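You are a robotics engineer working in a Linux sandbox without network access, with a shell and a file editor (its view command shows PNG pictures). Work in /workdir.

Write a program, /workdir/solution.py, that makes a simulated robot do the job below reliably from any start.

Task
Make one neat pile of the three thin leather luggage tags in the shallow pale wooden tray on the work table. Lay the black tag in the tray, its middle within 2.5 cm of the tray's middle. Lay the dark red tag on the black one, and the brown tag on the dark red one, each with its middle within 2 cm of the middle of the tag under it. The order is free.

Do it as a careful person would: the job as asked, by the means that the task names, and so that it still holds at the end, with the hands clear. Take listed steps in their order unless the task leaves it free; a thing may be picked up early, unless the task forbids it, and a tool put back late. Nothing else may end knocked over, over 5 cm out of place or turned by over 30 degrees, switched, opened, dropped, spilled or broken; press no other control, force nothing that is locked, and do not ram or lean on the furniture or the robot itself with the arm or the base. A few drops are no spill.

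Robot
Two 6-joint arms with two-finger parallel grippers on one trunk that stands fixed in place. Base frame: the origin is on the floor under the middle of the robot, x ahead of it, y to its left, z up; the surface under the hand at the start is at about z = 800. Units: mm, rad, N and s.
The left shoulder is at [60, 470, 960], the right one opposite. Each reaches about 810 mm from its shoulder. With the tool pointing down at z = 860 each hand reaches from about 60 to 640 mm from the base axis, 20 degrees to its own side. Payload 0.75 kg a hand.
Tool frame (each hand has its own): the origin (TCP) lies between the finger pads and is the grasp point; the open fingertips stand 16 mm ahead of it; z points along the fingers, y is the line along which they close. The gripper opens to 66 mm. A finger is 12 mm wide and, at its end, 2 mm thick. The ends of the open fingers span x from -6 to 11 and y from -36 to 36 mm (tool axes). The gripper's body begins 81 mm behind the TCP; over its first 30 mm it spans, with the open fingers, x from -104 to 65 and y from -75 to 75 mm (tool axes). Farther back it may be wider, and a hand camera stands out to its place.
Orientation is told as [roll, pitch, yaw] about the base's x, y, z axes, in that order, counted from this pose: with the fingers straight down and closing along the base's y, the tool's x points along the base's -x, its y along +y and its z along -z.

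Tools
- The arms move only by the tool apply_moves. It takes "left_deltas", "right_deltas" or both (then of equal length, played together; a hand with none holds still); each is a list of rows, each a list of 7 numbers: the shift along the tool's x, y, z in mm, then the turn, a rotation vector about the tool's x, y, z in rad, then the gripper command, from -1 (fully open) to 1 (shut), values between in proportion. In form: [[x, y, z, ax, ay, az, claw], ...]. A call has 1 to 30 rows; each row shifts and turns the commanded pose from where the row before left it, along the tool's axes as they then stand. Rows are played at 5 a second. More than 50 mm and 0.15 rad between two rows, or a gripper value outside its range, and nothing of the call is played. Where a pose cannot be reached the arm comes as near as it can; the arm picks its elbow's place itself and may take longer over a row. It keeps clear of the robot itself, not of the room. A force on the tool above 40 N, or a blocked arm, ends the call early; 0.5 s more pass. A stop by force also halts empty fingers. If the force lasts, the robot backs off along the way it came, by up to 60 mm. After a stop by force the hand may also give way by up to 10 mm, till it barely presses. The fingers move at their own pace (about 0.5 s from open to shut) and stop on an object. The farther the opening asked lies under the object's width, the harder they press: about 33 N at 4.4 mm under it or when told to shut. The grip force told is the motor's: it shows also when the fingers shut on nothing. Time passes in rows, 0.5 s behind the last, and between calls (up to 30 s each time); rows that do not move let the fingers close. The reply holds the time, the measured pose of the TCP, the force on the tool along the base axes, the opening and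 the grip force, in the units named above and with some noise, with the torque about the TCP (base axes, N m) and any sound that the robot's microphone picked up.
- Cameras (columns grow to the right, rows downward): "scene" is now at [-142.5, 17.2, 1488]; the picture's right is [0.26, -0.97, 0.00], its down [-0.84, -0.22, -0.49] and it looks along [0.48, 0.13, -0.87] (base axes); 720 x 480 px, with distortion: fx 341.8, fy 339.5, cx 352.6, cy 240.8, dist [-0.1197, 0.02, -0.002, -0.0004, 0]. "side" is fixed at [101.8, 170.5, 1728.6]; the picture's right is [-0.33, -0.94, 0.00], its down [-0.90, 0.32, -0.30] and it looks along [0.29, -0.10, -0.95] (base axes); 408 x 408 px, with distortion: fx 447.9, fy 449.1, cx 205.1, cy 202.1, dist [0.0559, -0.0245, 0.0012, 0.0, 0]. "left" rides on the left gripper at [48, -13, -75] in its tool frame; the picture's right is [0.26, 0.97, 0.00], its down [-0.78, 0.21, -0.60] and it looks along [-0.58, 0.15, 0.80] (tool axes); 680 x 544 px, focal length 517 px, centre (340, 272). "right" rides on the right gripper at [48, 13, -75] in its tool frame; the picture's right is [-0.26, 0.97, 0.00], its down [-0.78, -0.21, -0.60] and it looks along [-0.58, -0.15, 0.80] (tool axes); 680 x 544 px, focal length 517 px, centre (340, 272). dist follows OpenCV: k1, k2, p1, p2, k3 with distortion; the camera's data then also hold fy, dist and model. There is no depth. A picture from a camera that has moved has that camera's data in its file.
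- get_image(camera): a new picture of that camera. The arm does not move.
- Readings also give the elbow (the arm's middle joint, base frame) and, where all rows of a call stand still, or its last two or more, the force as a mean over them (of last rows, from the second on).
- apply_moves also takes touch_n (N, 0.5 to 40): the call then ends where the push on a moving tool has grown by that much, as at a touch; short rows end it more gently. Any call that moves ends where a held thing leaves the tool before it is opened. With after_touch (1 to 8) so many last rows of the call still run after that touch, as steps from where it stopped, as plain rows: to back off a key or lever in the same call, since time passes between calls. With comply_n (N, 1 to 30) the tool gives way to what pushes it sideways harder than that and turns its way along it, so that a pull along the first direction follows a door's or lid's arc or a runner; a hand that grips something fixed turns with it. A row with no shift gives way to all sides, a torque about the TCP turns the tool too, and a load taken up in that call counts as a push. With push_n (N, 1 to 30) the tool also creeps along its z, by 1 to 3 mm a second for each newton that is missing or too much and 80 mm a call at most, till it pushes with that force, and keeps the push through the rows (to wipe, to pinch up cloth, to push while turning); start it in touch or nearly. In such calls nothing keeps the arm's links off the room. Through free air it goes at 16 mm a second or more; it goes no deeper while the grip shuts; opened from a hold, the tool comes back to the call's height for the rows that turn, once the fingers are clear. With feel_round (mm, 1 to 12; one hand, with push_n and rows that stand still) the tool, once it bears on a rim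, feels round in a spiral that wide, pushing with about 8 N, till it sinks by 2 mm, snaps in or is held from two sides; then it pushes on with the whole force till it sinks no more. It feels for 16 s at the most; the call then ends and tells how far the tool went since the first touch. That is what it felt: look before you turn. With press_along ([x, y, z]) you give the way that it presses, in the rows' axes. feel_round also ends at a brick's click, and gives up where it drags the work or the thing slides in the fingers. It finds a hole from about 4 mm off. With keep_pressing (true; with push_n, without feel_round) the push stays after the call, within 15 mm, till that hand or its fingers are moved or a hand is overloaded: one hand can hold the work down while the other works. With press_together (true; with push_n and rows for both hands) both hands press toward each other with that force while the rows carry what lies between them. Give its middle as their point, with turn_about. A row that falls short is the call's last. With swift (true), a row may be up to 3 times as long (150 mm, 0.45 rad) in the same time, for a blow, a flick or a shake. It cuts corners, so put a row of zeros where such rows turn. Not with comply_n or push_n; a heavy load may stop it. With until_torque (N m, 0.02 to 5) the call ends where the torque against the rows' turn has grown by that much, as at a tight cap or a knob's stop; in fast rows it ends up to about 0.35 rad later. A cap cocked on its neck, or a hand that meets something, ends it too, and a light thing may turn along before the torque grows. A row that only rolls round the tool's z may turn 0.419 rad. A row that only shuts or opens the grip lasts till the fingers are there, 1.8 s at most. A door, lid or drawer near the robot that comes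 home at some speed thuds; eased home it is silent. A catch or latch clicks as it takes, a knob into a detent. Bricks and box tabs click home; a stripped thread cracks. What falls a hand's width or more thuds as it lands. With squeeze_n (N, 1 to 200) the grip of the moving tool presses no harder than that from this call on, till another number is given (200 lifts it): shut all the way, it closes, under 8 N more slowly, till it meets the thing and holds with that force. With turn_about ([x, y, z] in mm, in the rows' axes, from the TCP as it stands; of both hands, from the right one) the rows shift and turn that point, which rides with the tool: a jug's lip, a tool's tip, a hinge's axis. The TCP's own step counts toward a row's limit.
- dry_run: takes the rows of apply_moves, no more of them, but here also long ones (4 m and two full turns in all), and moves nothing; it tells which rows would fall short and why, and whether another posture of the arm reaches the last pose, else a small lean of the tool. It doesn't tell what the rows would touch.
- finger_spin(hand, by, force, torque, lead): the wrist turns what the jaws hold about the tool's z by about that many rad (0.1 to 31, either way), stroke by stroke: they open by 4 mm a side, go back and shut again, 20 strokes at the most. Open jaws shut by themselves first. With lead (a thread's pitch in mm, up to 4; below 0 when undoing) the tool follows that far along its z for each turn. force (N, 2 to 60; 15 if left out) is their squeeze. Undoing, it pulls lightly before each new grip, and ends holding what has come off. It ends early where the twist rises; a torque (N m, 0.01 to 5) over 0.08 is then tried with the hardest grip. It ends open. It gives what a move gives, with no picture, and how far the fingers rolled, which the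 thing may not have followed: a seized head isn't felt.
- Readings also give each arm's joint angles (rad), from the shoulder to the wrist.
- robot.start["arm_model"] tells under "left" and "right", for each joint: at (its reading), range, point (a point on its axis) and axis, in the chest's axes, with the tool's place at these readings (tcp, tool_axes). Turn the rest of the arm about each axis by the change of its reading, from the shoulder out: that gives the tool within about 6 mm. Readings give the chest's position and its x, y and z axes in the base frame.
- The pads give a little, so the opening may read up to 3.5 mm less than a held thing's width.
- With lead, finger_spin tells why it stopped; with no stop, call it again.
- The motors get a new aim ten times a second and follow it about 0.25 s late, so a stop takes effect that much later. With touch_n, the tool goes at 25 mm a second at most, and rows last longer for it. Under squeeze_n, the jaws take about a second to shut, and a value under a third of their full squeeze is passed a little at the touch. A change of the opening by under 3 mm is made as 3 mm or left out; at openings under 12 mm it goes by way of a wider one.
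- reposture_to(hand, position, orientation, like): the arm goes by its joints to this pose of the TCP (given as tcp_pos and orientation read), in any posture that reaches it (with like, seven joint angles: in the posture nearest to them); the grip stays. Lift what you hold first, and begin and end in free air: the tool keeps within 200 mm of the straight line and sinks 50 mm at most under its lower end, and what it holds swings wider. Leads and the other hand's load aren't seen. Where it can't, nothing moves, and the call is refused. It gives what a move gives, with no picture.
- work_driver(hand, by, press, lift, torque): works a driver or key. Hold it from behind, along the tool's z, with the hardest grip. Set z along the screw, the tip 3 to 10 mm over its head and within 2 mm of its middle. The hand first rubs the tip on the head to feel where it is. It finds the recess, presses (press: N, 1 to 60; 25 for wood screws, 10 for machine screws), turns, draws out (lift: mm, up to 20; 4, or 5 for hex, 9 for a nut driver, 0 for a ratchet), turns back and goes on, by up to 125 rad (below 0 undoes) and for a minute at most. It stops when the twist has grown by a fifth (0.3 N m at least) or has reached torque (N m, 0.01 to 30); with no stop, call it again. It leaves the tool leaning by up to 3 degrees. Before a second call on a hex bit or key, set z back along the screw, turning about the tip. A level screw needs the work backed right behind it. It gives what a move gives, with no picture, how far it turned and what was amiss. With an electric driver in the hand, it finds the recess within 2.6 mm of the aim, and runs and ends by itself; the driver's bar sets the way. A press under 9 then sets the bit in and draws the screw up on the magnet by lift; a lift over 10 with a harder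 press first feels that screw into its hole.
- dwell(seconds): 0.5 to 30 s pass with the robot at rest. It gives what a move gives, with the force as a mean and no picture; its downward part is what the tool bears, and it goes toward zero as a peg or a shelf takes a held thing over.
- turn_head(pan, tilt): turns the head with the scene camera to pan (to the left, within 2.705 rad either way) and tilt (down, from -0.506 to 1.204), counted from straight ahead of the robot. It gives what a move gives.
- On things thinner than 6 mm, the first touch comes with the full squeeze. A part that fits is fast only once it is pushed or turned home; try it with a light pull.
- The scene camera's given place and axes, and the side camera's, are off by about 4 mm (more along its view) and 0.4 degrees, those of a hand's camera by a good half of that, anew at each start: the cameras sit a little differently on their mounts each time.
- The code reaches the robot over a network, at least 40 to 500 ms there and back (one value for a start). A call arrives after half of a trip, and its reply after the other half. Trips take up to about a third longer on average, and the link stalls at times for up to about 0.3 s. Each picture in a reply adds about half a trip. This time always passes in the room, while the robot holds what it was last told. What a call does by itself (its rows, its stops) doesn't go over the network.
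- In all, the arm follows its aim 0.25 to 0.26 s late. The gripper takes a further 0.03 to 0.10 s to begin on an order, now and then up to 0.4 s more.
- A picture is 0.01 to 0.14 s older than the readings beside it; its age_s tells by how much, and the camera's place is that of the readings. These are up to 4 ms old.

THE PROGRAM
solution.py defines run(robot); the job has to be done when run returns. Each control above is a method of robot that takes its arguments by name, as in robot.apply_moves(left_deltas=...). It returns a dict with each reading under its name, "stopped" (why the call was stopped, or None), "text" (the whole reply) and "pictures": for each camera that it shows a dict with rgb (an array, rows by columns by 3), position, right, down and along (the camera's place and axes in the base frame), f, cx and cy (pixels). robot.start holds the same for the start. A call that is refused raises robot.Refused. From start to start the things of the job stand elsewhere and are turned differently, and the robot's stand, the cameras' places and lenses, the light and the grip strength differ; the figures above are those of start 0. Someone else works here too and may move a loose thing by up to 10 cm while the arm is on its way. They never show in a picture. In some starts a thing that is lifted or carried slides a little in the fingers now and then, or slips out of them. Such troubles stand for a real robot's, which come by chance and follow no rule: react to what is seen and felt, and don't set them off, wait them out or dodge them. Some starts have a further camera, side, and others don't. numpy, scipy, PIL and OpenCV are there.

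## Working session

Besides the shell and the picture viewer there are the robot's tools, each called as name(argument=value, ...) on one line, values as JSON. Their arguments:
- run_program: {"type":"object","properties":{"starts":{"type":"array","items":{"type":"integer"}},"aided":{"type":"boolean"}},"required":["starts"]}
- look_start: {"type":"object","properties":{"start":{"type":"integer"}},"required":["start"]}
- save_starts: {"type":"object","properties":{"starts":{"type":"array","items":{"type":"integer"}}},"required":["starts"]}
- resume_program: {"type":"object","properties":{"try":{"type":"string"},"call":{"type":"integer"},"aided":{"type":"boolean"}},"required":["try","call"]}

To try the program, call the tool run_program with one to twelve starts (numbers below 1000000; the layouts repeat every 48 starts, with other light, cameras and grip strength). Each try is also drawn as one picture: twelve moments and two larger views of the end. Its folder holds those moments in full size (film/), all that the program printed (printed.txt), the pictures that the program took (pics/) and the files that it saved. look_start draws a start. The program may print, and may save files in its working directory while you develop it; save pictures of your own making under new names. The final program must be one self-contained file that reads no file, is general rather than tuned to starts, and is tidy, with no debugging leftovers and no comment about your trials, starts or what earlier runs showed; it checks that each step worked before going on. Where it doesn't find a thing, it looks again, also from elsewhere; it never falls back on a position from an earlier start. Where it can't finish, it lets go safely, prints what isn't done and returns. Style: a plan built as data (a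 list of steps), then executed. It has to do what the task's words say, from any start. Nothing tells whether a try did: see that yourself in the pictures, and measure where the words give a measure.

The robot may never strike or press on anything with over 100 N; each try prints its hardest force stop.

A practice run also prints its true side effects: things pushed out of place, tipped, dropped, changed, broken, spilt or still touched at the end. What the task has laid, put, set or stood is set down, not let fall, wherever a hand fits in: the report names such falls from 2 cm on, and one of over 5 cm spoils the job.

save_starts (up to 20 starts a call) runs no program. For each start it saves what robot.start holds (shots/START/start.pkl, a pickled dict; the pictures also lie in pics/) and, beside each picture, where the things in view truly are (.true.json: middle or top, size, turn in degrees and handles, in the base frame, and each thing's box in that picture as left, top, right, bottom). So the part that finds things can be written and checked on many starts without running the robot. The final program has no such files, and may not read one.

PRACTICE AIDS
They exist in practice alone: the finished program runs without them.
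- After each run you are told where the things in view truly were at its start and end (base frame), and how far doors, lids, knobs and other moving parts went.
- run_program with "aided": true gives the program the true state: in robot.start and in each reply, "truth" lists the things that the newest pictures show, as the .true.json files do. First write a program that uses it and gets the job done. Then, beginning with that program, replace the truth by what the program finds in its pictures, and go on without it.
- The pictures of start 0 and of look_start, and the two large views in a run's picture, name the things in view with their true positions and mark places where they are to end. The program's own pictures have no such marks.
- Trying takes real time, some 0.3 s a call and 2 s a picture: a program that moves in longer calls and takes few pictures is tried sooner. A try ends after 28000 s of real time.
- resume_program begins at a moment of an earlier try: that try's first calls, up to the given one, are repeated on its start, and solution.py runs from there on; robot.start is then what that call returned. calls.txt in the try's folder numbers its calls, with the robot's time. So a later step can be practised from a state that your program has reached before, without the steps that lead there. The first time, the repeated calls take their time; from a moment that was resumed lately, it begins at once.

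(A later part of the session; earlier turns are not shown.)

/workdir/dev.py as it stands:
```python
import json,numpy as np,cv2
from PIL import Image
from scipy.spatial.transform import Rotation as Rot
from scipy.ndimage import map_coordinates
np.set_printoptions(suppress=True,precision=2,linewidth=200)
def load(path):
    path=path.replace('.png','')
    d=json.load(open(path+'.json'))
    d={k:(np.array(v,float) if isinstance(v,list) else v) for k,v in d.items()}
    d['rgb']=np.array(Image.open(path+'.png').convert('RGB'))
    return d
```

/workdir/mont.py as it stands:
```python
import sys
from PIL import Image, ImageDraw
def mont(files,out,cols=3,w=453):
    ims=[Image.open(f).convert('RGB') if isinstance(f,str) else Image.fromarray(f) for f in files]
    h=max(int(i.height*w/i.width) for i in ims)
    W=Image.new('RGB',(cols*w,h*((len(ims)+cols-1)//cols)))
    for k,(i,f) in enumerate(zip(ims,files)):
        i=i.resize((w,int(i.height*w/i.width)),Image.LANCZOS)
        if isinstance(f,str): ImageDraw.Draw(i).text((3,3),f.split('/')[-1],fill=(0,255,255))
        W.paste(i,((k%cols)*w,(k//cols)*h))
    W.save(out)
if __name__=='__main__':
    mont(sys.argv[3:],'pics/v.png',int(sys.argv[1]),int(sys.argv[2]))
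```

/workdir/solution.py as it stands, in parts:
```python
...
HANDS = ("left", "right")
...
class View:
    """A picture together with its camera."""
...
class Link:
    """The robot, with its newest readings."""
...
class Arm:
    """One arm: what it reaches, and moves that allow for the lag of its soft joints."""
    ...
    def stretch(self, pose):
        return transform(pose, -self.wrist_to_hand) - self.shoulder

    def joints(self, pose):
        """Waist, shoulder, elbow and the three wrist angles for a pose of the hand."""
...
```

run_program(starts=[480,485,490,495,499,503,507,511,515,519,524,526])

```text
start 480: the program ran to its end; ended at 235 s after 195 calls; force stops 0; side effects: none; picture: runs/027_start480/film.png
truly, at the start (base frame, mm): leather luggage tag middle [289.0, 129.0, 802.0], turned -180.0 degrees; leather tag tray middle [516.0, 116.0, 806.0], turned -95.0 degrees; leather luggage tag middle [518.0, -72.0, 802.0], turned -180.0 degrees; leather luggage tag middle [455.0, 328.0, 802.0], turned -180.0 degrees; rechargeable battery middle [650.0, 270.0, 817.0], turned -92.0 degrees; rechargeable battery middle [650.0, 350.0, 817.0], turned -96.0 degrees; work table right drawer middle [472.0, -125.0, 694.0], slid to 0.0 (shut 0.0, open 323.0); battery tray middle [680.0, 310.0, 808.0], turned -90.0 degrees; work table middle drawer middle [472.0, 450.0, 694.0], slid to 0.0 (shut 0.0, open 323.0); rechargeable battery middle [650.0, 443.0, 817.0], turned -88.0 degrees
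truly, at the end (base frame, mm): leather luggage tag middle [512.0, 111.0, 807.0], turned -173.0 degrees; leather tag tray middle [516.0, 116.0, 806.0], turned -95.0 degrees; leather luggage tag middle [510.0, 113.0, 811.0], turned -173.0 degrees; leather luggage tag middle [511.0, 116.0, 816.0], turned -172.0 degrees; work table middle drawer middle [472.0, 450.0, 694.0], slid to 0.0 (shut 0.0, open 323.0); wool ball middle [630.0, -268.0, 839.0], turned -150.0 degrees; rechargeable battery middle [650.0, 443.0, 817.0], turned -88.0 degrees; rechargeable battery middle [650.0, 350.0, 817.0], turned -96.0 degrees; rechargeable battery middle [650.0, 270.0, 817.0], turned -92.0 degrees; thimble middle [660.0, 515.0, 815.0], turned -90.0 degrees; spare battery dish middle [680.0, 443.0, 808.0], turned -90.0 degrees; battery tray middle [680.0, 310.0, 808.0], turned -90.0 degrees; flower brooch middle [660.0, 575.0, 809.0], turned -90.0 degrees; rechargeable battery middle [710.0, 443.0, 817.0], turned -84.0 degrees; jewellery tray middle [660.0, 580.0, 806.0], turned -90.0 degrees; work table right drawer middle [472.0, -125.0, 694.0], slid to 0.0 (shut 0.0, open 323.0)
truly, parts that move: work table right drawer slides from 0 (shut) to 323 (open) mm: 0 at the start, 0 to 0 on the way, 0 at the end; work table middle drawer slides from 0 (shut) to 323 (open) mm: 0 at the start, 0 to 0 on the way, 0 at the end; battery tester test button slides from 0 (shut) to 3 (open) mm: -0 at the start, -0 to -0 on the way, -0 at the end; camping lantern battery cover turns from 0 (shut) to 88 (open) degrees: -0 at the start, -0 to -0 on the way, -0 at the end; battery tester bay contact spring slides from 0 (shut) to 3 (open) mm: -0 at the start, -0 to -0 on the way, -0 at the end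; eyelet press lever turns from 0 (shut) to 55 (open) degrees: -0 at the start, -0 to -0 on the way, -0 at the end
Setback: the hand camera does not see the black tag where it was.
Setback: stopped in row 3 (right hand): the held thing left the tool; the commanded pose is now the measured one.
The three tags are piled in the tray.

start 485: the program ran to its end; ended at 197 s after 164 calls; force stops 0; side effects: none; picture: runs/027_start485/film.png
truly, at the start (base frame, mm): leather luggage tag middle [273.0, 154.0, 802.0], turned 180.0 degrees; leather tag tray middle [477.0, -30.0, 806.0], turned 98.0 degrees; leather luggage tag middle [354.0, -215.0, 802.0], turned 180.0 degrees; leather luggage tag middle [259.0, 257.0, 802.0], turned 180.0 degrees; rechargeable battery middle [600.0, 270.0, 817.0], turned -92.0 degrees; battery tester test button middle [645.0, 88.0, 830.0], slid to -0.0 (shut 0.0, open 3.0); work table right drawer middle [422.0, -125.0, 694.0], slid to 0.0 (shut 0.0, open 323.0); battery tester middle [660.0, 120.0, 822.0], turned -84.0 degrees; rechargeable battery middle [600.0, 350.0, 817.0], turned -96.0 degrees; battery tester bay contact spring middle [685.0, 147.0, 838.0], slid to -0.0 (shut 0.0, open 3.0); wool ball middle [522.0, -350.0, 839.0], turned -150.0 degrees; battery tray middle [630.0, 310.0, 808.0], turned -90.0 degrees
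truly, at the end (base frame, mm): leather luggage tag middle [474.0, -30.0, 807.0], turned -171.0 degrees; leather tag tray middle [477.0, -30.0, 806.0], turned 98.0 degrees; leather luggage tag middle [471.0, -27.0, 811.0], turned -171.0 degrees; leather luggage tag middle [474.0, -28.0, 816.0], turned -172.0 degrees; wool ball middle [522.0, -350.0, 839.0], turned -150.0 degrees; work table middle drawer middle [422.0, 450.0, 694.0], slid to 0.0 (shut 0.0, open 323.0); rechargeable battery middle [600.0, 443.0, 817.0], turned -88.0 degrees; rechargeable battery middle [600.0, 350.0, 817.0], turned -96.0 degrees; rechargeable battery middle [600.0, 270.0, 817.0], turned -92.0 degrees; thimble middle [610.0, 515.0, 815.0], turned -90.0 degrees; spare battery dish middle [630.0, 443.0, 808.0], turned -90.0 degrees; battery tray middle [630.0, 310.0, 808.0], turned -90.0 degrees; rechargeable battery middle [660.0, 443.0, 817.0], turned -84.0 degrees; flower brooch middle [610.0, 575.0, 809.0], turned -90.0 degrees; jewellery tray middle [610.0, 580.0, 806.0], turned -90.0 degrees; work table right drawer middle [422.0, -125.0, 694.0], slid to 0.0 (shut 0.0, open 323.0)
truly, parts that move: battery tester test button slides from 0 (shut) to 3 (open) mm: -0 at the start, -0 to -0 on the way, -0 at the end; work table right drawer slides from 0 (shut) to 323 (open) mm: 0 at the start, 0 to 0 on the way, 0 at the end; battery tester bay contact spring slides from 0 (shut) to 3 (open) mm: -0 at the start, -0 to -0 on the way, -0 at the end; work table middle drawer slides from 0 (shut) to 323 (open) mm: 0 at the start, 0 to 0 on the way, 0 at the end; wool winder crank turns from 0 (shut) to 360 (open) degrees: 0 at the start, 0 to 0 on the way, 0 at the end
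The three tags are piled in the tray.

start 490: the program ran to its end; ended at 150 s after 130 calls; force stops 0; side effects: none; picture: runs/027_start490/film.png
truly, at the start (base frame, mm): leather luggage tag middle [292.0, -179.0, 802.0], turned 180.0 degrees; leather tag tray middle [477.0, 40.0, 806.0], turned -88.0 degrees; leather luggage tag middle [460.0, -265.0, 802.0], turned 180.0 degrees; leather luggage tag middle [263.0, 142.0, 802.0], turned 180.0 degrees; wool ball middle [580.0, -410.0, 839.0], turned -150.0 degrees; work table right drawer middle [422.0, -125.0, 694.0], slid to 0.0 (shut 0.0, open 323.0); battery tester test button middle [645.0, 88.0, 830.0], slid to -0.0 (shut 0.0, open 3.0); wool winder crank middle [745.0, -474.0, 874.0], turned to 0.0 degrees (shut 0.0, open 360.0)
truly, at the end (base frame, mm): leather luggage tag middle [476.0, 40.0, 806.0], turned 161.0 degrees; leather tag tray middle [477.0, 40.0, 806.0], turned -88.0 degrees; leather luggage tag middle [479.0, 41.0, 811.0], turned 161.0 degrees; leather luggage tag middle [472.0, 38.0, 816.0], turned 161.0 degrees; wool ball middle [580.0, -410.0, 839.0], turned -150.0 degrees; work table middle drawer middle [422.0, 450.0, 694.0], slid to 0.0 (shut 0.0, open 323.0); rechargeable battery middle [600.0, 350.0, 817.0], turned -96.0 degrees; rechargeable battery middle [600.0, 443.0, 817.0], turned -88.0 degrees; rechargeable battery middle [600.0, 270.0, 817.0], turned -92.0 degrees; thimble middle [610.0, 515.0, 815.0], turned -90.0 degrees; spare battery dish middle [630.0, 443.0, 808.0], turned -90.0 degrees; battery tray middle [630.0, 310.0, 808.0], turned -90.0 degrees; rechargeable battery middle [660.0, 443.0, 817.0], turned -84.0 degrees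; flower brooch middle [610.0, 575.0, 809.0], turned -90.0 degrees; jewellery tray middle [610.0, 580.0, 806.0], turned -90.0 degrees; work table right drawer middle [422.0, -125.0, 694.0], slid to 0.0 (shut 0.0, open 323.0)
truly, parts that move: work table right drawer slides from 0 (shut) to 323 (open) mm: 0 at the start, 0 to 0 on the way, 0 at the end; battery tester test button slides from 0 (shut) to 3 (open) mm: -0 at the start, -0 to -0 on the way, -0 at the end; wool winder crank turns from 0 (shut) to 360 (open) degrees: 0 at the start, 0 to 0 on the way, 0 at the end; work table middle drawer slides from 0 (shut) to 323 (open) mm: 0 at the start, 0 to 0 on the way, 0 at the end; battery tester bay contact spring slides from 0 (shut) to 3 (open) mm: -0 at the start, -0 to -0 on the way, -0 at the end; wool winder spindle turns from 0 (shut) to 360 (open) degrees: 0 at the start, 0 to 0 on the way, 0 at the end
The three tags are piled in the tray.

start 495: the program ran to its end; ended at 235 s after 189 calls; force stops 0; side effects: none; picture: runs/027_start495/film.png
truly, at the start (base frame, mm): leather luggage tag middle [301.0, 77.0, 802.0], turned 180.0 degrees; leather tag tray middle [616.0, -63.0, 806.0], turned -164.0 degrees; leather luggage tag middle [312.0, -37.0, 802.0], turned 180.0 degrees; leather luggage tag middle [497.0, 186.0, 802.0], turned 180.0 degrees; rechargeable battery middle [650.0, 320.0, 817.0], turned -92.0 degrees; battery tester test button middle [695.0, 138.0, 830.0], slid to -0.0 (shut 0.0, open 3.0); work table right drawer middle [472.0, -75.0, 694.0], slid to 0.0 (shut 0.0, open 323.0); battery tester middle [710.0, 170.0, 822.0], turned -84.0 degrees; rechargeable battery middle [650.0, 400.0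, 817.0], turned -96.0 degrees; battery tester bay contact spring middle [735.0, 197.0, 838.0], slid to -0.0 (shut 0.0, open 3.0); battery tray middle [680.0, 360.0, 808.0], turned -90.0 degrees; wool ball middle [630.0, -366.0, 839.0], turned -150.0 degrees; work table middle drawer middle [472.0, 500.0, 694.0], slid to 0.0 (shut 0.0, open 323.0); rechargeable battery middle [650.0, 493.0, 817.0], turned -88.0 degrees
truly, at the end (base frame, mm): leather luggage tag middle [607.0, -64.0, 807.0], turned 118.0 degrees; leather tag tray middle [616.0, -63.0, 806.0], turned -164.0 degrees; leather luggage tag middle [606.0, -65.0, 811.0], turned 118.0 degrees; leather luggage tag middle [605.0, -68.0, 816.0], turned 116.0 degrees; wool ball middle [630.0, -366.0, 839.0], turned -150.0 degrees; work table middle drawer middle [472.0, 500.0, 694.0], slid to 0.0 (shut 0.0, open 323.0); rechargeable battery middle [650.0, 400.0, 817.0], turned -96.0 degrees; rechargeable battery middle [650.0, 320.0, 817.0], turned -92.0 degrees; rechargeable battery middle [650.0, 493.0, 817.0], turned -88.0 degrees; battery tray middle [680.0, 360.0, 808.0], turned -90.0 degrees; spare battery dish middle [680.0, 493.0, 808.0], turned -90.0 degrees; thimble middle [660.0, 565.0, 815.0], turned -90.0 degrees; rechargeable battery middle [710.0, 493.0, 817.0], turned -84.0 degrees; jewellery tray middle [660.0, 630.0, 806.0], turned -90.0 degrees
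truly, parts that move: battery tester test button slides from 0 (shut) to 3 (open) mm: -0 at the start, -0 to -0 on the way, -0 at the end; work table right drawer slides from 0 (shut) to 323 (open) mm: 0 at the start, 0 to 0 on the way, 0 at the end; battery tester bay contact spring slides from 0 (shut) to 3 (open) mm: -0 at the start, -0 to -0 on the way, -0 at the end; work table middle drawer slides from 0 (shut) to 323 (open) mm: 0 at the start, 0 to 0 on the way, 0 at the end; eyelet press lever turns from 0 (shut) to 55 (open) degrees: -0 at the start, -0 to -0 on the way, -0 at the end; wool winder spindle turns from 0 (shut) to 360 (open) degrees: 0 at the start, 0 to 0 on the way, 0 at the end
Setback: the brown tag is out of reach for this grip.
Setback: the brown tag is out of reach for this grip.
Setback: the brown tag is out of reach for this grip.
The three tags are piled in the tray.

start 499: the program ran to its end; ended at 189 s after 156 calls; force stops 0; side effects: none; picture: runs/027_start499/film.png
truly, at the start (base frame, mm): leather luggage tag middle [239.0, 2.0, 802.0], turned 180.0 degrees; leather tag tray middle [474.0, -94.0, 806.0], turned -5.0 degrees; leather luggage tag middle [387.0, -250.0, 802.0], turned 180.0 degrees; leather luggage tag middle [295.0, 177.0, 802.0], turned 180.0 degrees; wool ball middle [518.0, -400.0, 839.0], turned -150.0 degrees; work table right drawer middle [422.0, -175.0, 694.0], slid to 0.0 (shut 0.0, open 323.0); rechargeable battery middle [600.0, 220.0, 817.0], turned -92.0 degrees; battery tester test button middle [645.0, 38.0, 830.0], slid to -0.0 (shut 0.0, open 3.0); battery tester middle [660.0, 70.0, 822.0], turned -84.0 degrees; wool winder crank middle [745.0, -524.0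, 874.0], turned to 0.0 degrees (shut 0.0, open 360.0); battery tester bay contact spring middle [685.0, 97.0, 838.0], slid to -0.0 (shut 0.0, open 3.0)
truly, at the end (base frame, mm): leather luggage tag middle [470.0, -89.0, 807.0], turned 85.0 degrees; leather tag tray middle [474.0, -94.0, 806.0], turned -5.0 degrees; leather luggage tag middle [470.0, -90.0, 811.0], turned 86.0 degrees; leather luggage tag middle [466.0, -87.0, 816.0], turned 85.0 degrees; wool ball middle [518.0, -400.0, 839.0], turned -150.0 degrees; work table middle drawer middle [422.0, 400.0, 694.0], slid to 0.0 (shut 0.0, open 323.0); rechargeable battery middle [600.0, 393.0, 817.0], turned -88.0 degrees; thimble middle [610.0, 465.0, 815.0], turned -90.0 degrees; rechargeable battery middle [600.0, 300.0, 817.0], turned -96.0 degrees; spare battery dish middle [630.0, 393.0, 808.0], turned -90.0 degrees; flower brooch middle [610.0, 525.0, 809.0], turned -90.0 degrees; jewellery tray middle [610.0, 530.0, 806.0], turned -90.0 degrees; rechargeable battery middle [600.0, 220.0, 817.0], turned -92.0 degrees; rechargeable battery middle [660.0, 393.0, 817.0], turned -84.0 degrees; battery tray middle [630.0, 260.0, 808.0], turned -90.0 degrees; work table right drawer middle [422.0, -175.0, 694.0], slid to 0.0 (shut 0.0, open 323.0)
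truly, parts that move: work table right drawer slides from 0 (shut) to 323 (open) mm: 0 at the start, 0 to 0 on the way, 0 at the end; battery tester test button slides from 0 (shut) to 3 (open) mm: -0 at the start, -0 to -0 on the way, -0 at the end; wool winder crank turns from 0 (shut) to 360 (open) degrees: 0 at the start, 0 to 0 on the way, 0 at the end; battery tester bay contact spring slides from 0 (shut) to 3 (open) mm: -0 at the start, -0 to -0 on the way, -0 at the end; work table middle drawer slides from 0 (shut) to 323 (open) mm: 0 at the start, 0 to 0 on the way, 0 at the end
Setback: the brown tag is out of reach for this grip.
Setback: the brown tag is out of reach for this grip.
The three tags are piled in the tray.

start 503: the program ran to its end; ended at 210 s after 174 calls; force stops 0; side effects: none; picture: runs/027_start503/film.png
truly, at the start (base frame, mm): leather luggage tag middle [390.0, -56.0, 802.0], turned 180.0 degrees; leather tag tray middle [558.0, -155.0, 806.0], turned -54.0 degrees; leather luggage tag middle [365.0, -232.0, 802.0], turned 180.0 degrees; leather luggage tag middle [333.0, 210.0, 802.0], turned 180.0 degrees; work table right drawer middle [472.0, -125.0, 694.0], slid to 0.0 (shut 0.0, open 323.0); battery tester test button middle [695.0, 88.0, 830.0], slid to -0.0 (shut 0.0, open 3.0); wool ball middle [630.0, -401.0, 839.0], turned -150.0 degrees; battery tester middle [710.0, 120.0, 822.0], turned -84.0 degrees; rechargeable battery middle [650.0, 270.0, 817.0], turned -92.0 degrees; battery tester bay contact spring middle [735.0, 147.0, 838.0], slid to -0.0 (shut 0.0, open 3.0); battery tray middle [680.0, 310.0, 808.0], turned -90.0 degrees
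truly, at the end (base frame, mm): leather luggage tag middle [549.0, -154.0, 807.0], turned 58.0 degrees; leather tag tray middle [559.0, -154.0, 806.0], turned -54.0 degrees; leather luggage tag middle [551.0, -151.0, 811.0], turned 58.0 degrees; leather luggage tag middle [549.0, -155.0, 816.0], turned 58.0 degrees; work table middle drawer middle [472.0, 450.0, 694.0], slid to 0.0 (shut 0.0, open 323.0); wool ball middle [630.0, -401.0, 839.0], turned -150.0 degrees; rechargeable battery middle [650.0, 443.0, 817.0], turned -88.0 degrees; rechargeable battery middle [650.0, 350.0, 817.0], turned -96.0 degrees; rechargeable battery middle [650.0, 270.0, 817.0], turned -92.0 degrees; thimble middle [660.0, 515.0, 815.0], turned -90.0 degrees; spare battery dish middle [680.0, 443.0, 808.0], turned -90.0 degrees; battery tray middle [680.0, 310.0, 808.0], turned -90.0 degrees; flower brooch middle [660.0, 575.0, 809.0], turned -90.0 degrees; rechargeable battery middle [710.0, 443.0, 817.0], turned -84.0 degrees; jewellery tray middle [660.0, 580.0, 806.0], turned -90.0 degrees; work table right drawer middle [472.0, -125.0, 694.0], slid to 0.0 (shut 0.0, open 323.0)
truly, parts that move: work table right drawer slides from 0 (shut) to 323 (open) mm: 0 at the start, 0 to 0 on the way, 0 at the end; battery tester test button slides from 0 (shut) to 3 (open) mm: -0 at the start, -0 to -0 on the way, -0 at the end; battery tester bay contact spring slides from 0 (shut) to 3 (open) mm: -0 at the start, -0 to -0 on the way, -0 at the end; work table middle drawer slides from 0 (shut) to 323 (open) mm: 0 at the start, 0 to 0 on the way, 0 at the end; eyelet press lever turns from 0 (shut) to 55 (open) degrees: -0 at the start, -0 to -0 on the way, -0 at the end
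Setback: the hand camera does not see the black tag where it was.
The three tags are piled in the tray.

start 507: the program ran to its end; ended at 208 s after 183 calls; force stops 0; side effects: none; picture: runs/027_start507/film.png
truly, at the start (base frame, mm): leather luggage tag middle [322.0, -4.0, 802.0], turned 180.0 degrees; leather tag tray middle [522.0, -26.0, 806.0], turned 127.0 degrees; leather luggage tag middle [318.0, -267.0, 802.0], turned 180.0 degrees; leather luggage tag middle [472.0, 189.0, 802.0], turned 180.0 degrees; wool ball middle [590.0, -350.0, 839.0], turned -150.0 degrees; work table right drawer middle [472.0, -125.0, 694.0], slid to 0.0 (shut 0.0, open 323.0); rechargeable battery middle [650.0, 270.0, 817.0], turned -92.0 degrees; battery tester test button middle [695.0, 88.0, 830.0], slid to -0.0 (shut 0.0, open 3.0); battery tester middle [710.0, 120.0, 822.0], turned -84.0 degrees; battery tester bay contact spring middle [735.0, 147.0, 838.0], slid to -0.0 (shut 0.0, open 3.0); rechargeable battery middle [650.0, 350.0, 817.0], turned -96.0 degrees
truly, at the end (base frame, mm): leather luggage tag middle [522.0, -21.0, 806.0], turned 148.0 degrees; leather tag tray middle [522.0, -26.0, 806.0], turned 127.0 degrees; leather luggage tag middle [522.0, -22.0, 811.0], turned 148.0 degrees; leather luggage tag middle [517.0, -20.0, 816.0], turned 148.0 degrees; wool ball middle [590.0, -350.0, 839.0], turned -150.0 degrees; work table middle drawer middle [472.0, 450.0, 694.0], slid to 0.0 (shut 0.0, open 323.0); rechargeable battery middle [650.0, 443.0, 817.0], turned -88.0 degrees; rechargeable battery middle [650.0, 350.0, 817.0], turned -96.0 degrees; rechargeable battery middle [650.0, 270.0, 817.0], turned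 -92.0 degrees; thimble middle [660.0, 515.0, 815.0], turned -90.0 degrees; spare battery dish middle [680.0, 443.0, 808.0], turned -90.0 degrees; battery tray middle [680.0, 310.0, 808.0], turned -90.0 degrees; flower brooch middle [660.0, 575.0, 809.0], turned -90.0 degrees; rechargeable battery middle [710.0, 443.0, 817.0], turned -84.0 degrees; jewellery tray middle [660.0, 580.0, 806.0], turned -90.0 degrees; work table right drawer middle [472.0, -125.0, 694.0], slid to 0.0 (shut 0.0, open 323.0)
truly, parts that move: work table right drawer slides from 0 (shut) to 323 (open) mm: 0 at the start, 0 to 0 on the way, 0 at the end; battery tester test button slides from 0 (shut) to 3 (open) mm: -0 at the start, -0 to -0 on the way, -0 at the end; battery tester bay contact spring slides from 0 (shut) to 3 (open) mm: -0 at the start, -0 to -0 on the way, -0 at the end; work table middle drawer slides from 0 (shut) to 323 (open) mm: 0 at the start, 0 to 0 on the way, 0 at the end
Setback: stopped in row 7 (right hand): the held thing left the tool; the commanded pose is now the measured one.
The three tags are piled in the tray.

start 511: the program ran to its end; ended at 208 s after 161 calls; force stops 0; side effects: none; picture: runs/027_start511/film.png
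truly, at the start (base frame, mm): leather luggage tag middle [367.0, 99.0, 802.0], turned 180.0 degrees; leather tag tray middle [570.0, 112.0, 806.0], turned 93.0 degrees; leather luggage tag middle [478.0, -58.0, 802.0], turned 180.0 degrees; leather luggage tag middle [523.0, 328.0, 802.0], turned 180.0 degrees; work table right drawer middle [522.0, -125.0, 694.0], slid to 0.0 (shut 0.0, open 323.0); wool ball middle [680.0, -230.0, 839.0], turned -150.0 degrees; rechargeable battery middle [700.0, 270.0, 817.0], turned -92.0 degrees; rechargeable battery middle [700.0, 350.0, 817.0], turned -96.0 degrees
truly, at the end (base frame, mm): leather luggage tag middle [567.0, 106.0, 807.0], turned -125.0 degrees; leather tag tray middle [570.0, 112.0, 806.0], turned 93.0 degrees; leather luggage tag middle [560.0, 101.0, 811.0], turned -126.0 degrees; leather luggage tag middle [563.0, 104.0, 816.0], turned -125.0 degrees; work table middle drawer middle [522.0, 450.0, 694.0], slid to 0.0 (shut 0.0, open 323.0); rechargeable battery middle [700.0, 443.0, 817.0], turned -88.0 degrees; rechargeable battery middle [700.0, 350.0, 817.0], turned -96.0 degrees; wool ball middle [680.0, -230.0, 839.0], turned -150.0 degrees; rechargeable battery middle [700.0, 270.0, 817.0], turned -92.0 degrees; thimble middle [710.0, 515.0, 815.0], turned -90.0 degrees; spare battery dish middle [730.0, 443.0, 808.0], turned -90.0 degrees; battery tray middle [730.0, 310.0, 808.0], turned -90.0 degrees; work table right drawer middle [522.0, -125.0, 694.0], slid to 0.0 (shut 0.0, open 323.0); flower brooch middle [710.0, 575.0, 809.0], turned -90.0 degrees
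truly, parts that move: work table right drawer slides from 0 (shut) to 323 (open) mm: 0 at the start, 0 to 0 on the way, 0 at the end; work table middle drawer slides from 0 (shut) to 323 (open) mm: 0 at the start, 0 to 0 on the way, 0 at the end; battery tester test button slides from 0 (shut) to 3 (open) mm: -0 at the start, -0 to -0 on the way, -0 at the end; battery tester bay contact spring slides from 0 (shut) to 3 (open) mm: -0 at the start, -0 to -0 on the way, -0 at the end; battery charger front bay contact spring slides from 0 (shut) to 3 (open) mm: -0 at the start, -0 to -0 on the way, -0 at the end
The three tags are piled in the tray.

start 515: the program ran to its end; ended at 177 s after 158 calls; force stops 0; side effects: none; picture: runs/027_start515/film.png
truly, at the start (base frame, mm): leather luggage tag middle [298.0, 51.0, 802.0], turned 180.0 degrees; leather tag tray middle [497.0, -57.0, 806.0], turned 137.0 degrees; leather luggage tag middle [305.0, -238.0, 802.0], turned 180.0 degrees; leather luggage tag middle [401.0, 164.0, 802.0], turned 180.0 degrees; wool ball middle [580.0, -347.0, 839.0], turned -150.0 degrees; battery tester test button middle [645.0, 138.0, 830.0], slid to -0.0 (shut 0.0, open 3.0); work table right drawer middle [422.0, -75.0, 694.0], slid to 0.0 (shut 0.0, open 323.0); battery tester middle [660.0, 170.0, 822.0], turned -84.0 degrees; rechargeable battery middle [600.0, 320.0, 817.0], turned -92.0 degrees; battery tester bay contact spring middle [685.0, 197.0, 838.0], slid to -0.0 (shut 0.0, open 3.0); wool winder crank middle [745.0, -424.0, 874.0], turned to 0.0 degrees (shut 0.0, open 360.0); rechargeable battery middle [600.0, 400.0, 817.0], turned -96.0 degrees; battery tray middle [630.0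, 360.0, 808.0], turned -90.0 degrees
truly, at the end (base frame, mm): leather luggage tag middle [489.0, -57.0, 807.0], turned 81.0 degrees; leather tag tray middle [497.0, -57.0, 806.0], turned 137.0 degrees; leather luggage tag middle [489.0, -56.0, 811.0], turned 81.0 degrees; leather luggage tag middle [490.0, -54.0, 816.0], turned 81.0 degrees; wool ball middle [580.0, -347.0, 839.0], turned -150.0 degrees; rechargeable battery middle [600.0, 400.0, 817.0], turned -96.0 degrees; rechargeable battery middle [600.0, 320.0, 817.0], turned -92.0 degrees; work table middle drawer middle [422.0, 500.0, 694.0], slid to 0.0 (shut 0.0, open 323.0); rechargeable battery middle [600.0, 493.0, 817.0], turned -88.0 degrees; battery tray middle [630.0, 360.0, 808.0], turned -90.0 degrees; spare battery dish middle [630.0, 493.0, 808.0], turned -90.0 degrees; thimble middle [610.0, 565.0, 815.0], turned -90.0 degrees; rechargeable battery middle [660.0, 493.0, 817.0], turned -84.0 degrees; jewellery tray middle [610.0, 630.0, 806.0], turned -90.0 degrees; wool winder crank middle [745.0, -424.0, 874.0], turned to 0.0 degrees (shut 0.0, open 360.0); battery tester bay contact spring middle [685.0, 197.0, 838.0], slid to -0.0 (shut 0.0, open 3.0)
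truly, parts that move: battery tester test button slides from 0 (shut) to 3 (open) mm: -0 at the start, -0 to -0 on the way, -0 at the end; work table right drawer slides from 0 (shut) to 323 (open) mm: 0 at the start, 0 to 0 on the way, 0 at the end; battery tester bay contact spring slides from 0 (shut) to 3 (open) mm: -0 at the start, -0 to -0 on the way, -0 at the end; wool winder crank turns from 0 (shut) to 360 (open) degrees: 0 at the start, 0 to 0 on the way, 0 at the end; work table middle drawer slides from 0 (shut) to 323 (open) mm: 0 at the start, 0 to 0 on the way, 0 at the end
The three tags are piled in the tray.

start 519: the program ran to its end; ended at 210 s after 155 calls; force stops 0; side effects: none; picture: runs/027_start519/film.png
truly, at the start (base frame, mm): leather luggage tag middle [346.0, -18.0, 802.0], turned 180.0 degrees; leather tag tray middle [544.0, -108.0, 806.0], turned -148.0 degrees; leather luggage tag middle [390.0, -257.0, 802.0], turned 180.0 degrees; leather luggage tag middle [335.0, 263.0, 802.0], turned 180.0 degrees; wool ball middle [562.0, -400.0, 839.0], turned -150.0 degrees; rechargeable battery middle [650.0, 220.0, 817.0], turned -92.0 degrees; work table right drawer middle [472.0, -175.0, 694.0], slid to 0.0 (shut 0.0, open 323.0); battery tester test button middle [695.0, 38.0, 830.0], slid to -0.0 (shut 0.0, open 3.0); rechargeable battery middle [650.0, 300.0, 817.0], turned -96.0 degrees; battery tester middle [710.0, 70.0, 822.0], turned -84.0 degrees; battery tray middle [680.0, 260.0, 808.0], turned -90.0 degrees; battery tester bay contact spring middle [735.0, 97.0, 838.0], slid to -0.0 (shut 0.0, open 3.0); wool winder crank middle [795.0, -524.0, 874.0], turned to 0.0 degrees (shut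 0.0, open 360.0); work table middle drawer middle [472.0, 400.0, 694.0], slid to 0.0 (shut 0.0, open 323.0)
truly, at the end (base frame, mm): leather luggage tag middle [542.0, -108.0, 807.0], turned 122.0 degrees; leather tag tray middle [544.0, -108.0, 806.0], turned -148.0 degrees; leather luggage tag middle [545.0, -110.0, 811.0], turned 122.0 degrees; leather luggage tag middle [543.0, -110.0, 816.0], turned 122.0 degrees; wool ball middle [562.0, -400.0, 839.0], turned -150.0 degrees; work table middle drawer middle [472.0, 400.0, 694.0], slid to 0.0 (shut 0.0, open 323.0); rechargeable battery middle [650.0, 393.0, 817.0], turned -88.0 degrees; rechargeable battery middle [650.0, 300.0, 817.0], turned -96.0 degrees; thimble middle [660.0, 465.0, 815.0], turned -90.0 degrees; spare battery dish middle [680.0, 393.0, 808.0], turned -90.0 degrees; flower brooch middle [660.0, 525.0, 809.0], turned -90.0 degrees; jewellery tray middle [660.0, 530.0, 806.0], turned -90.0 degrees; work table right drawer middle [472.0, -175.0, 694.0], slid to 0.0 (shut 0.0, open 323.0); rechargeable battery middle [650.0, 220.0, 817.0], turned -92.0 degrees; rechargeable battery middle [710.0, 393.0, 817.0], turned -84.0 degrees; battery tray middle [680.0, 260.0, 808.0], turned -90.0 degrees
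truly, parts that move: work table right drawer slides from 0 (shut) to 323 (open) mm: 0 at the start, 0 to 0 on the way, 0 at the end; battery tester test button slides from 0 (shut) to 3 (open) mm: -0 at the start, -0 to -0 on the way, -0 at the end; battery tester bay contact spring slides from 0 (shut) to 3 (open) mm: -0 at the start, -0 to -0 on the way, -0 at the end; wool winder crank turns from 0 (shut) to 360 (open) degrees: 0 at the start, 0 to 0 on the way, 0 at the end; work table middle drawer slides from 0 (shut) to 323 (open) mm: 0 at the start, 0 to 0 on the way, 0 at the end
The three tags are piled in the tray.

start 524: the program ran to its end; ended at 208 s after 175 calls; force stops 0; side effects: none; picture: runs/027_start524/film.png
truly, at the start (base frame, mm): leather luggage tag middle [280.0, -35.0, 802.0], turned 180.0 degrees; leather tag tray middle [467.0, 101.0, 806.0], turned 95.0 degrees; leather luggage tag middle [346.0, -193.0, 802.0], turned 180.0 degrees; leather luggage tag middle [379.0, 358.0, 802.0], turned 180.0 degrees; work table right drawer middle [422.0, -125.0, 694.0], slid to 0.0 (shut 0.0, open 323.0); wool ball middle [580.0, -293.0, 839.0], turned -150.0 degrees; battery tester test button middle [645.0, 88.0, 830.0], slid to -0.0 (shut 0.0, open 3.0); rechargeable battery middle [600.0, 270.0, 817.0], turned -92.0 degrees; battery tester middle [660.0, 120.0, 822.0], turned -84.0 degrees; battery tester bay contact spring middle [685.0, 147.0, 838.0], slid to -0.0 (shut 0.0, open 3.0); rechargeable battery middle [600.0, 350.0, 817.0], turned -96.0 degrees; battery tray middle [630.0, 310.0, 808.0], turned -90.0 degrees
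truly, at the end (base frame, mm): leather luggage tag middle [461.0, 96.0, 807.0], turned -175.0 degrees; leather tag tray middle [467.0, 101.0, 806.0], turned 95.0 degrees; leather luggage tag middle [462.0, 96.0, 811.0], turned -172.0 degrees; leather luggage tag middle [461.0, 99.0, 816.0], turned -170.0 degrees; wool ball middle [580.0, -293.0, 839.0], turned -150.0 degrees; work table middle drawer middle [422.0, 450.0, 694.0], slid to 0.0 (shut 0.0, open 323.0); rechargeable battery middle [600.0, 443.0, 817.0], turned -88.0 degrees; rechargeable battery middle [600.0, 350.0, 817.0], turned -96.0 degrees; rechargeable battery middle [600.0, 270.0, 817.0], turned -92.0 degrees; thimble middle [610.0, 515.0, 815.0], turned -90.0 degrees; spare battery dish middle [630.0, 443.0, 808.0], turned -90.0 degrees; battery tray middle [630.0, 310.0, 808.0], turned -90.0 degrees; rechargeable battery middle [660.0, 443.0, 817.0], turned -84.0 degrees; jewellery tray middle [610.0, 580.0, 806.0], turned -90.0 degrees; work table right drawer middle [422.0, -125.0, 694.0], slid to 0.0 (shut 0.0, open 323.0); wool winder crank middle [745.0, -474.0, 874.0], turned to 0.0 degrees (shut 0.0, open 360.0)
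truly, parts that move: work table right drawer slides from 0 (shut) to 323 (open) mm: 0 at the start, 0 to 0 on the way, 0 at the end; battery tester test button slides from 0 (shut) to 3 (open) mm: -0 at the start, -0 to -0 on the way, -0 at the end; battery tester bay contact spring slides from 0 (shut) to 3 (open) mm: -0 at the start, -0 to -0 on the way, -0 at the end; work table middle drawer slides from 0 (shut) to 323 (open) mm: 0 at the start, 0 to 0 on the way, 0 at the end; wool winder crank turns from 0 (shut) to 360 (open) degrees: 0 at the start, 0 to 0 on the way, 0 at the end; camping lantern switch slides from 0 (shut) to 24 (open) mm: 0 at the start, 0 to 0 on the way, 0 at the end
Setback: the hand camera does not see the black tag where it was.
The three tags are piled in the tray.

start 526: the program ran to its end; ended at 273 s after 203 calls; force stops 0; side effects: none; picture: runs/027_start526/film.png
truly, at the start (base frame, mm): leather luggage tag middle [317.0, -183.0, 802.0], turned 180.0 degrees; leather tag tray middle [507.0, -101.0, 806.0], turned -77.0 degrees; leather luggage tag middle [429.0, -355.0, 802.0], turned 180.0 degrees; leather luggage tag middle [430.0, 154.0, 802.0], turned 180.0 degrees; work table right drawer middle [472.0, -125.0, 694.0], slid to 0.0 (shut 0.0, open 323.0); wool ball middle [630.0, -453.0, 839.0], turned -150.0 degrees; battery tester test button middle [695.0, 88.0, 830.0], slid to -0.0 (shut 0.0, open 3.0); battery tester middle [710.0, 120.0, 822.0], turned -84.0 degrees; rechargeable battery middle [650.0, 270.0, 817.0], turned -92.0 degrees
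truly, at the end (base frame, mm): leather luggage tag middle [508.0, -101.0, 807.0], turned -6.0 degrees; leather tag tray middle [509.0, -101.0, 806.0], turned -76.0 degrees; leather luggage tag middle [509.0, -103.0, 811.0], turned -6.0 degrees; leather luggage tag middle [504.0, -101.0, 816.0], turned -7.0 degrees; wool ball middle [630.0, -453.0, 839.0], turned -150.0 degrees; work table middle drawer middle [472.0, 450.0, 694.0], slid to 0.0 (shut 0.0, open 323.0); rechargeable battery middle [650.0, 350.0, 817.0], turned -96.0 degrees; rechargeable battery middle [650.0, 443.0, 817.0], turned -88.0 degrees; rechargeable battery middle [650.0, 270.0, 817.0], turned -92.0 degrees; thimble middle [660.0, 515.0, 815.0], turned -90.0 degrees; spare battery dish middle [680.0, 443.0, 808.0], turned -90.0 degrees; battery tray middle [680.0, 310.0, 808.0], turned -90.0 degrees; flower brooch middle [660.0, 575.0, 809.0], turned -90.0 degrees; rechargeable battery middle [710.0, 443.0, 817.0], turned -84.0 degrees; jewellery tray middle [660.0, 580.0, 806.0], turned -90.0 degrees; work table right drawer middle [472.0, -125.0, 694.0], slid to 0.0 (shut 0.0, open 323.0)
truly, parts that move: work table right drawer slides from 0 (shut) to 323 (open) mm: 0 at the start, 0 to 0 on the way, 0 at the end; battery tester test button slides from 0 (shut) to 3 (open) mm: -0 at the start, -0 to -0 on the way, -0 at the end; work table middle drawer slides from 0 (shut) to 323 (open) mm: 0 at the start, 0 to 0 on the way, 0 at the end; battery tester bay contact spring slides from 0 (shut) to 3 (open) mm: -0 at the start, -0 to -0 on the way, -0 at the end; wool winder crank turns from 0 (shut) to 360 (open) degrees: 0 at the start, 0 to 0 on the way, 0 at the end
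Setback: the black tag does not lie as it should.
The three tags are piled in the tray.
```

```bash
cd /workdir && tail -6 runs/026_start44/solution.py; grep -n "SETBACK\|TEXT" runs/026_start44/log.txt; head -3 runs/026_start44/calls.txt; python t35.py 027; ls runs/027_start495/pics runs/027_start526/pics runs/019_start46/pics | grep -v json | tr '\n' ' '
```

```text
_wrap(Arm, 'hindrance', before=_lag)
_wrap(Arm, 'in_reach', lambda s, r, p: r is not p and _pr('CLAMP', round(apart(r, p), 1)))
_in_reach = Arm.in_reach
Arm.in_reach = lambda self, pose: _in_reach(self, pose) if _n[0] else pose
_backed = backed
def backed(hand, distance): return _backed(hand, distance if _n[0] else 90)
1 3.0 s apply_moves
2 5.7 s apply_moves
3 7.3 s turn_head
027_start480 bla 284,126>295,74>510,110 | dar 511,-73>394,-52>514,111 | bro 448,323>516,115 over [-0.1, 2.0]
027_start485 bla 266,149>492,-36>468,-35>495,-35 | dar 347,-217>471,-33 | bro 252,250>299,136>476,-33 over [-0.0, -0.1]
027_start490 bla 288,-180>474,37 | dar 454,-266>480,39 | bro 260,138>479,35 over [-0.0, -0.0]
027_start495 bla 295,70>600,-73 | dar 305,-44>605,-75 | bro 490,176>441,60>609,-77 over [-0.0, 0.1]
027_start499 bla 232,2>461,-89 | dar 378,-247>467,-87 | bro 286,174>467,-88 over [0.5, 0.5]
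027_start503 bla 392,-54>408,-122>557,-154 | dar 367,-232>562,-155 | bro 334,215>371,86>567,-157 over [-0.2, -0.1]
027_start507 bla 319,-3>425,-15>521,-21 | dar 314,-268>526,-21 | bro 471,191>372,110>528,-20 over [-0.0, -0.0]
027_start511 bla 367,94>571,100 | dar 478,-62>441,-30>571,99 | bro 520,320>575,101 over [-0.0, 0.7]
027_start515 bla 295,51>487,-56 | dar 300,-238>491,-58 | bro 397,164>370,89>498,-55 over [-0.1, -0.0]
027_start519 bla 354,-16>556,-109 | dar 396,-258>563,-111 | bro 344,268>348,112>568,-113 over [0.2, -0.0]
027_start524 bla 280,-32>291,-92>465,99 | dar 346,-188>347,-104>469,101 | bro 380,360>473,104 over [-0.2, -0.0]
027_start526 bla 314,-181>497,-99 | dar 425,-353>512,-102 | bro 429,156>384,64>514,-102 over [-0.1, -0.2]
runs/019_start46/pics: 000_left.png 000_right.png 000_scene.png 000_side.png 005_scene.png 007_right.png 010_right.png 012_right.png 014_right.png 027_right.png 031_right.png 042_scene.png 043_right.png 056_right.png 059_scene.png 060_scene.png 063_right.png 065_right.png 070_right.png 079_right.png 084_right.png 086_scene.png 087_right.png 103_right.png 106_scene.png 109_right.png 111_right.png 113_right.png 123_right.png 127_right.png 137_scene.png 138_right.png 153_right.png 156_scene.png 158_left.png 160_left.png 162_left.png 165_left.png 171_left.png 174_left.png 181_left.png 193_left.png 196_scene.png 198_right.png 200_right.png 202_right.png 210_right.png 214_right.png 219_scene.png 220_right.png 236_right.png 238_scene.png 239_scene.png  runs/027_start495/pics: 000_left.png 000_right.png 000_scene.png 000_side.png 005_scene.png 007_right.png 010_right.png 012_right.png 015_right.png 017_right.png 024_right.png 029_right.png 036_scene.png 037_right.png 052_right.png 055_scene.png 057_right.png 060_right.png 062_right.png 070_right.png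 074_right.png 080_scene.png 081_right.png 094_right.png 097_scene.png 099_left.png 102_left.png 104_left.png 106_left.png 114_left.png 118_left.png 121_left.png 139_left.png 142_scene.png 144_right.png 147_scene.png 149_right.png 152_scene.png 154_left.png 156_left.png 174_scene.png 175_scene.png 177_right.png 179_scene.png 181_right.png 183_right.png 185_right.png 192_right.png 196_right.png 202_scene.png 203_right.png 215_right.png 217_scene.png 218_scene.png  runs/027_start526/pics: 000_left.png 000_right.png 000_scene.png 000_side.png 005_scene.png 007_right.png 010_right.png 012_right.png 014_right.png 026_right.png 030_right.png 041_scene.png 042_right.png 055_right.png 058_scene.png 059_scene.png 062_right.png 064_right.png 066_right.png 073_right.png 078_right.png 082_scene.png 083_right.png 098_right.png 101_scene.png 104_right.png 106_right.png 108_right.png 117_right.png 121_right.png 132_scene.png 133_right.png 148_right.png 151_scene.png 153_left.png 155_left.png 157_left.png 160_left.png 168_left.png 172_left.png 179_left.png 191_left.png 193_scene.png 195_right.png 197_right.png 199_right.png 207_right.png 211_right.png 217_scene.png 218_right.png 232_right.png 234_scene.png 235_scene.png 
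```

View /workdir/pics/v.png

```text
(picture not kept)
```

```bash
cd /workdir && cat > t38.py <<'E'
import pickle,sys,glob
from dev import load
from solution import *
np.set_printoptions(suppress=True,precision=2,linewidth=200)
class R: start=pickle.load(open('shots/0/start.pkl','rb'))
link=Link(R); arms={h:Arm(link,h) for h in HANDS}
def cam(p):
    v=View(p); T=np.eye(4); T[:3,:3]=v.axes; T[:3,3]=v.place; return T
for f in sys.argv[1:]:
    h='left' if 'left' in f else 'right'; arm=arms[h]
    pose=cam(load(f))@np.linalg.inv(cam(R.start['pictures'][h]))@link.pose(h)
    print(f[5:],pose[:3,3],'lean',round(np.degrees(np.arccos(-pose[2,2]))),'span',round(np.linalg.norm(arm.stretch(pose))),arm.joints(pose))
E
python t38.py runs/027_start495/pics/{144,149,177,181,185,215}_right.png; ls runs/027_start499/pics | grep -v json | tr '\n' ' '; echo; python t38.py runs/027_start526/pics/{014,030,042,055,066,083,098}_right.png; python mont.py 3 480 runs/027_start526/pics/{030_right,042_right,055_right,041_scene,058_scene,101_scene}.png; grep -l "Planner" t*.py
```

```text
027_start495/pics/144_right.png [449.41 -41.67 863.87] lean 30 span 518 [ 0.7   0.85  1.09  0.51  0.92 -1.17]
027_start495/pics/149_right.png [447.27 -60.46 864.63] lean 35 span 493 [ 0.64  0.78  1.24  0.67  0.84 -1.35]
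027_start495/pics/177_right.png [454.12 -60.21 862.68] lean 35 span 497 [ 0.64  0.8   1.22  0.67  0.85 -1.36]
027_start495/pics/181_right.png [451.65 -86.14 864.65] lean 40 span 472 [ 0.57  0.74  1.36  0.84  0.82 -1.56]
027_start495/pics/185_right.png [449.06  39.95 801.77] lean 40 span 543 [ 0.77  1.09  0.92  0.75  0.76 -1.29]
027_start495/pics/215_right.png [553.57 -87.2  850.3 ] lean 50 span 468 [ 0.72  0.82  1.37 -1.15  0.21  1.26]
000_left.png 000_right.png 000_scene.png 000_side.png 005_scene.png 007_right.png 009_right.png 012_right.png 014_right.png 016_right.png 024_right.png 028_right.png 034_scene.png 035_right.png 050_right.png 053_scene.png 055_right.png 058_right.png 060_right.png 069_right.png 072_right.png 079_scene.png 080_right.png 097_right.png 100_scene.png 103_right.png 105_scene.png 107_right.png 110_scene.png 112_left.png 114_left.png 117_left.png 137_scene.png 138_scene.png 140_right.png 142_right.png 145_right.png 151_right.png 156_right.png 162_scene.png 163_right.png 177_right.png 179_scene.png 180_scene.png 
027_start526/pics/014_right.png [ 309.56 -158.    807.53] lean 18 span 450 [ 0.97  0.72  1.47 -0.17  1.22  2.68]
027_start526/pics/030_right.png [ 308.62 -169.14  827.66] lean 16 span 441 [ 0.95  0.65  1.51 -0.16  1.23  2.65]
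027_start526/pics/042_right.png [ 496.04 -104.43  828.11] lean 22 span 520 [ 0.6   0.9   1.08  0.35  0.92 -0.99]
027_start526/pics/055_right.png [ 493.63 -126.03  832.72] lean 23 span 504 [ 0.57  0.84  1.18  0.38  0.88 -1.06]
027_start526/pics/066_right.png [ 495.84 -111.74  819.73] lean 23 span 512 [ 0.59  0.89  1.13  0.39  0.88 -1.03]
027_start526/pics/083_right.png [ 505.86 -101.41  837.49] lean 23 span 525 [ 0.6   0.9   1.04  0.35  0.92 -0.98]
027_start526/pics/098_right.png [ 504.35 -126.31  837.13] lean 23 span 512 [ 0.56  0.86  1.13  0.37  0.9  -1.04]
t37.py
```

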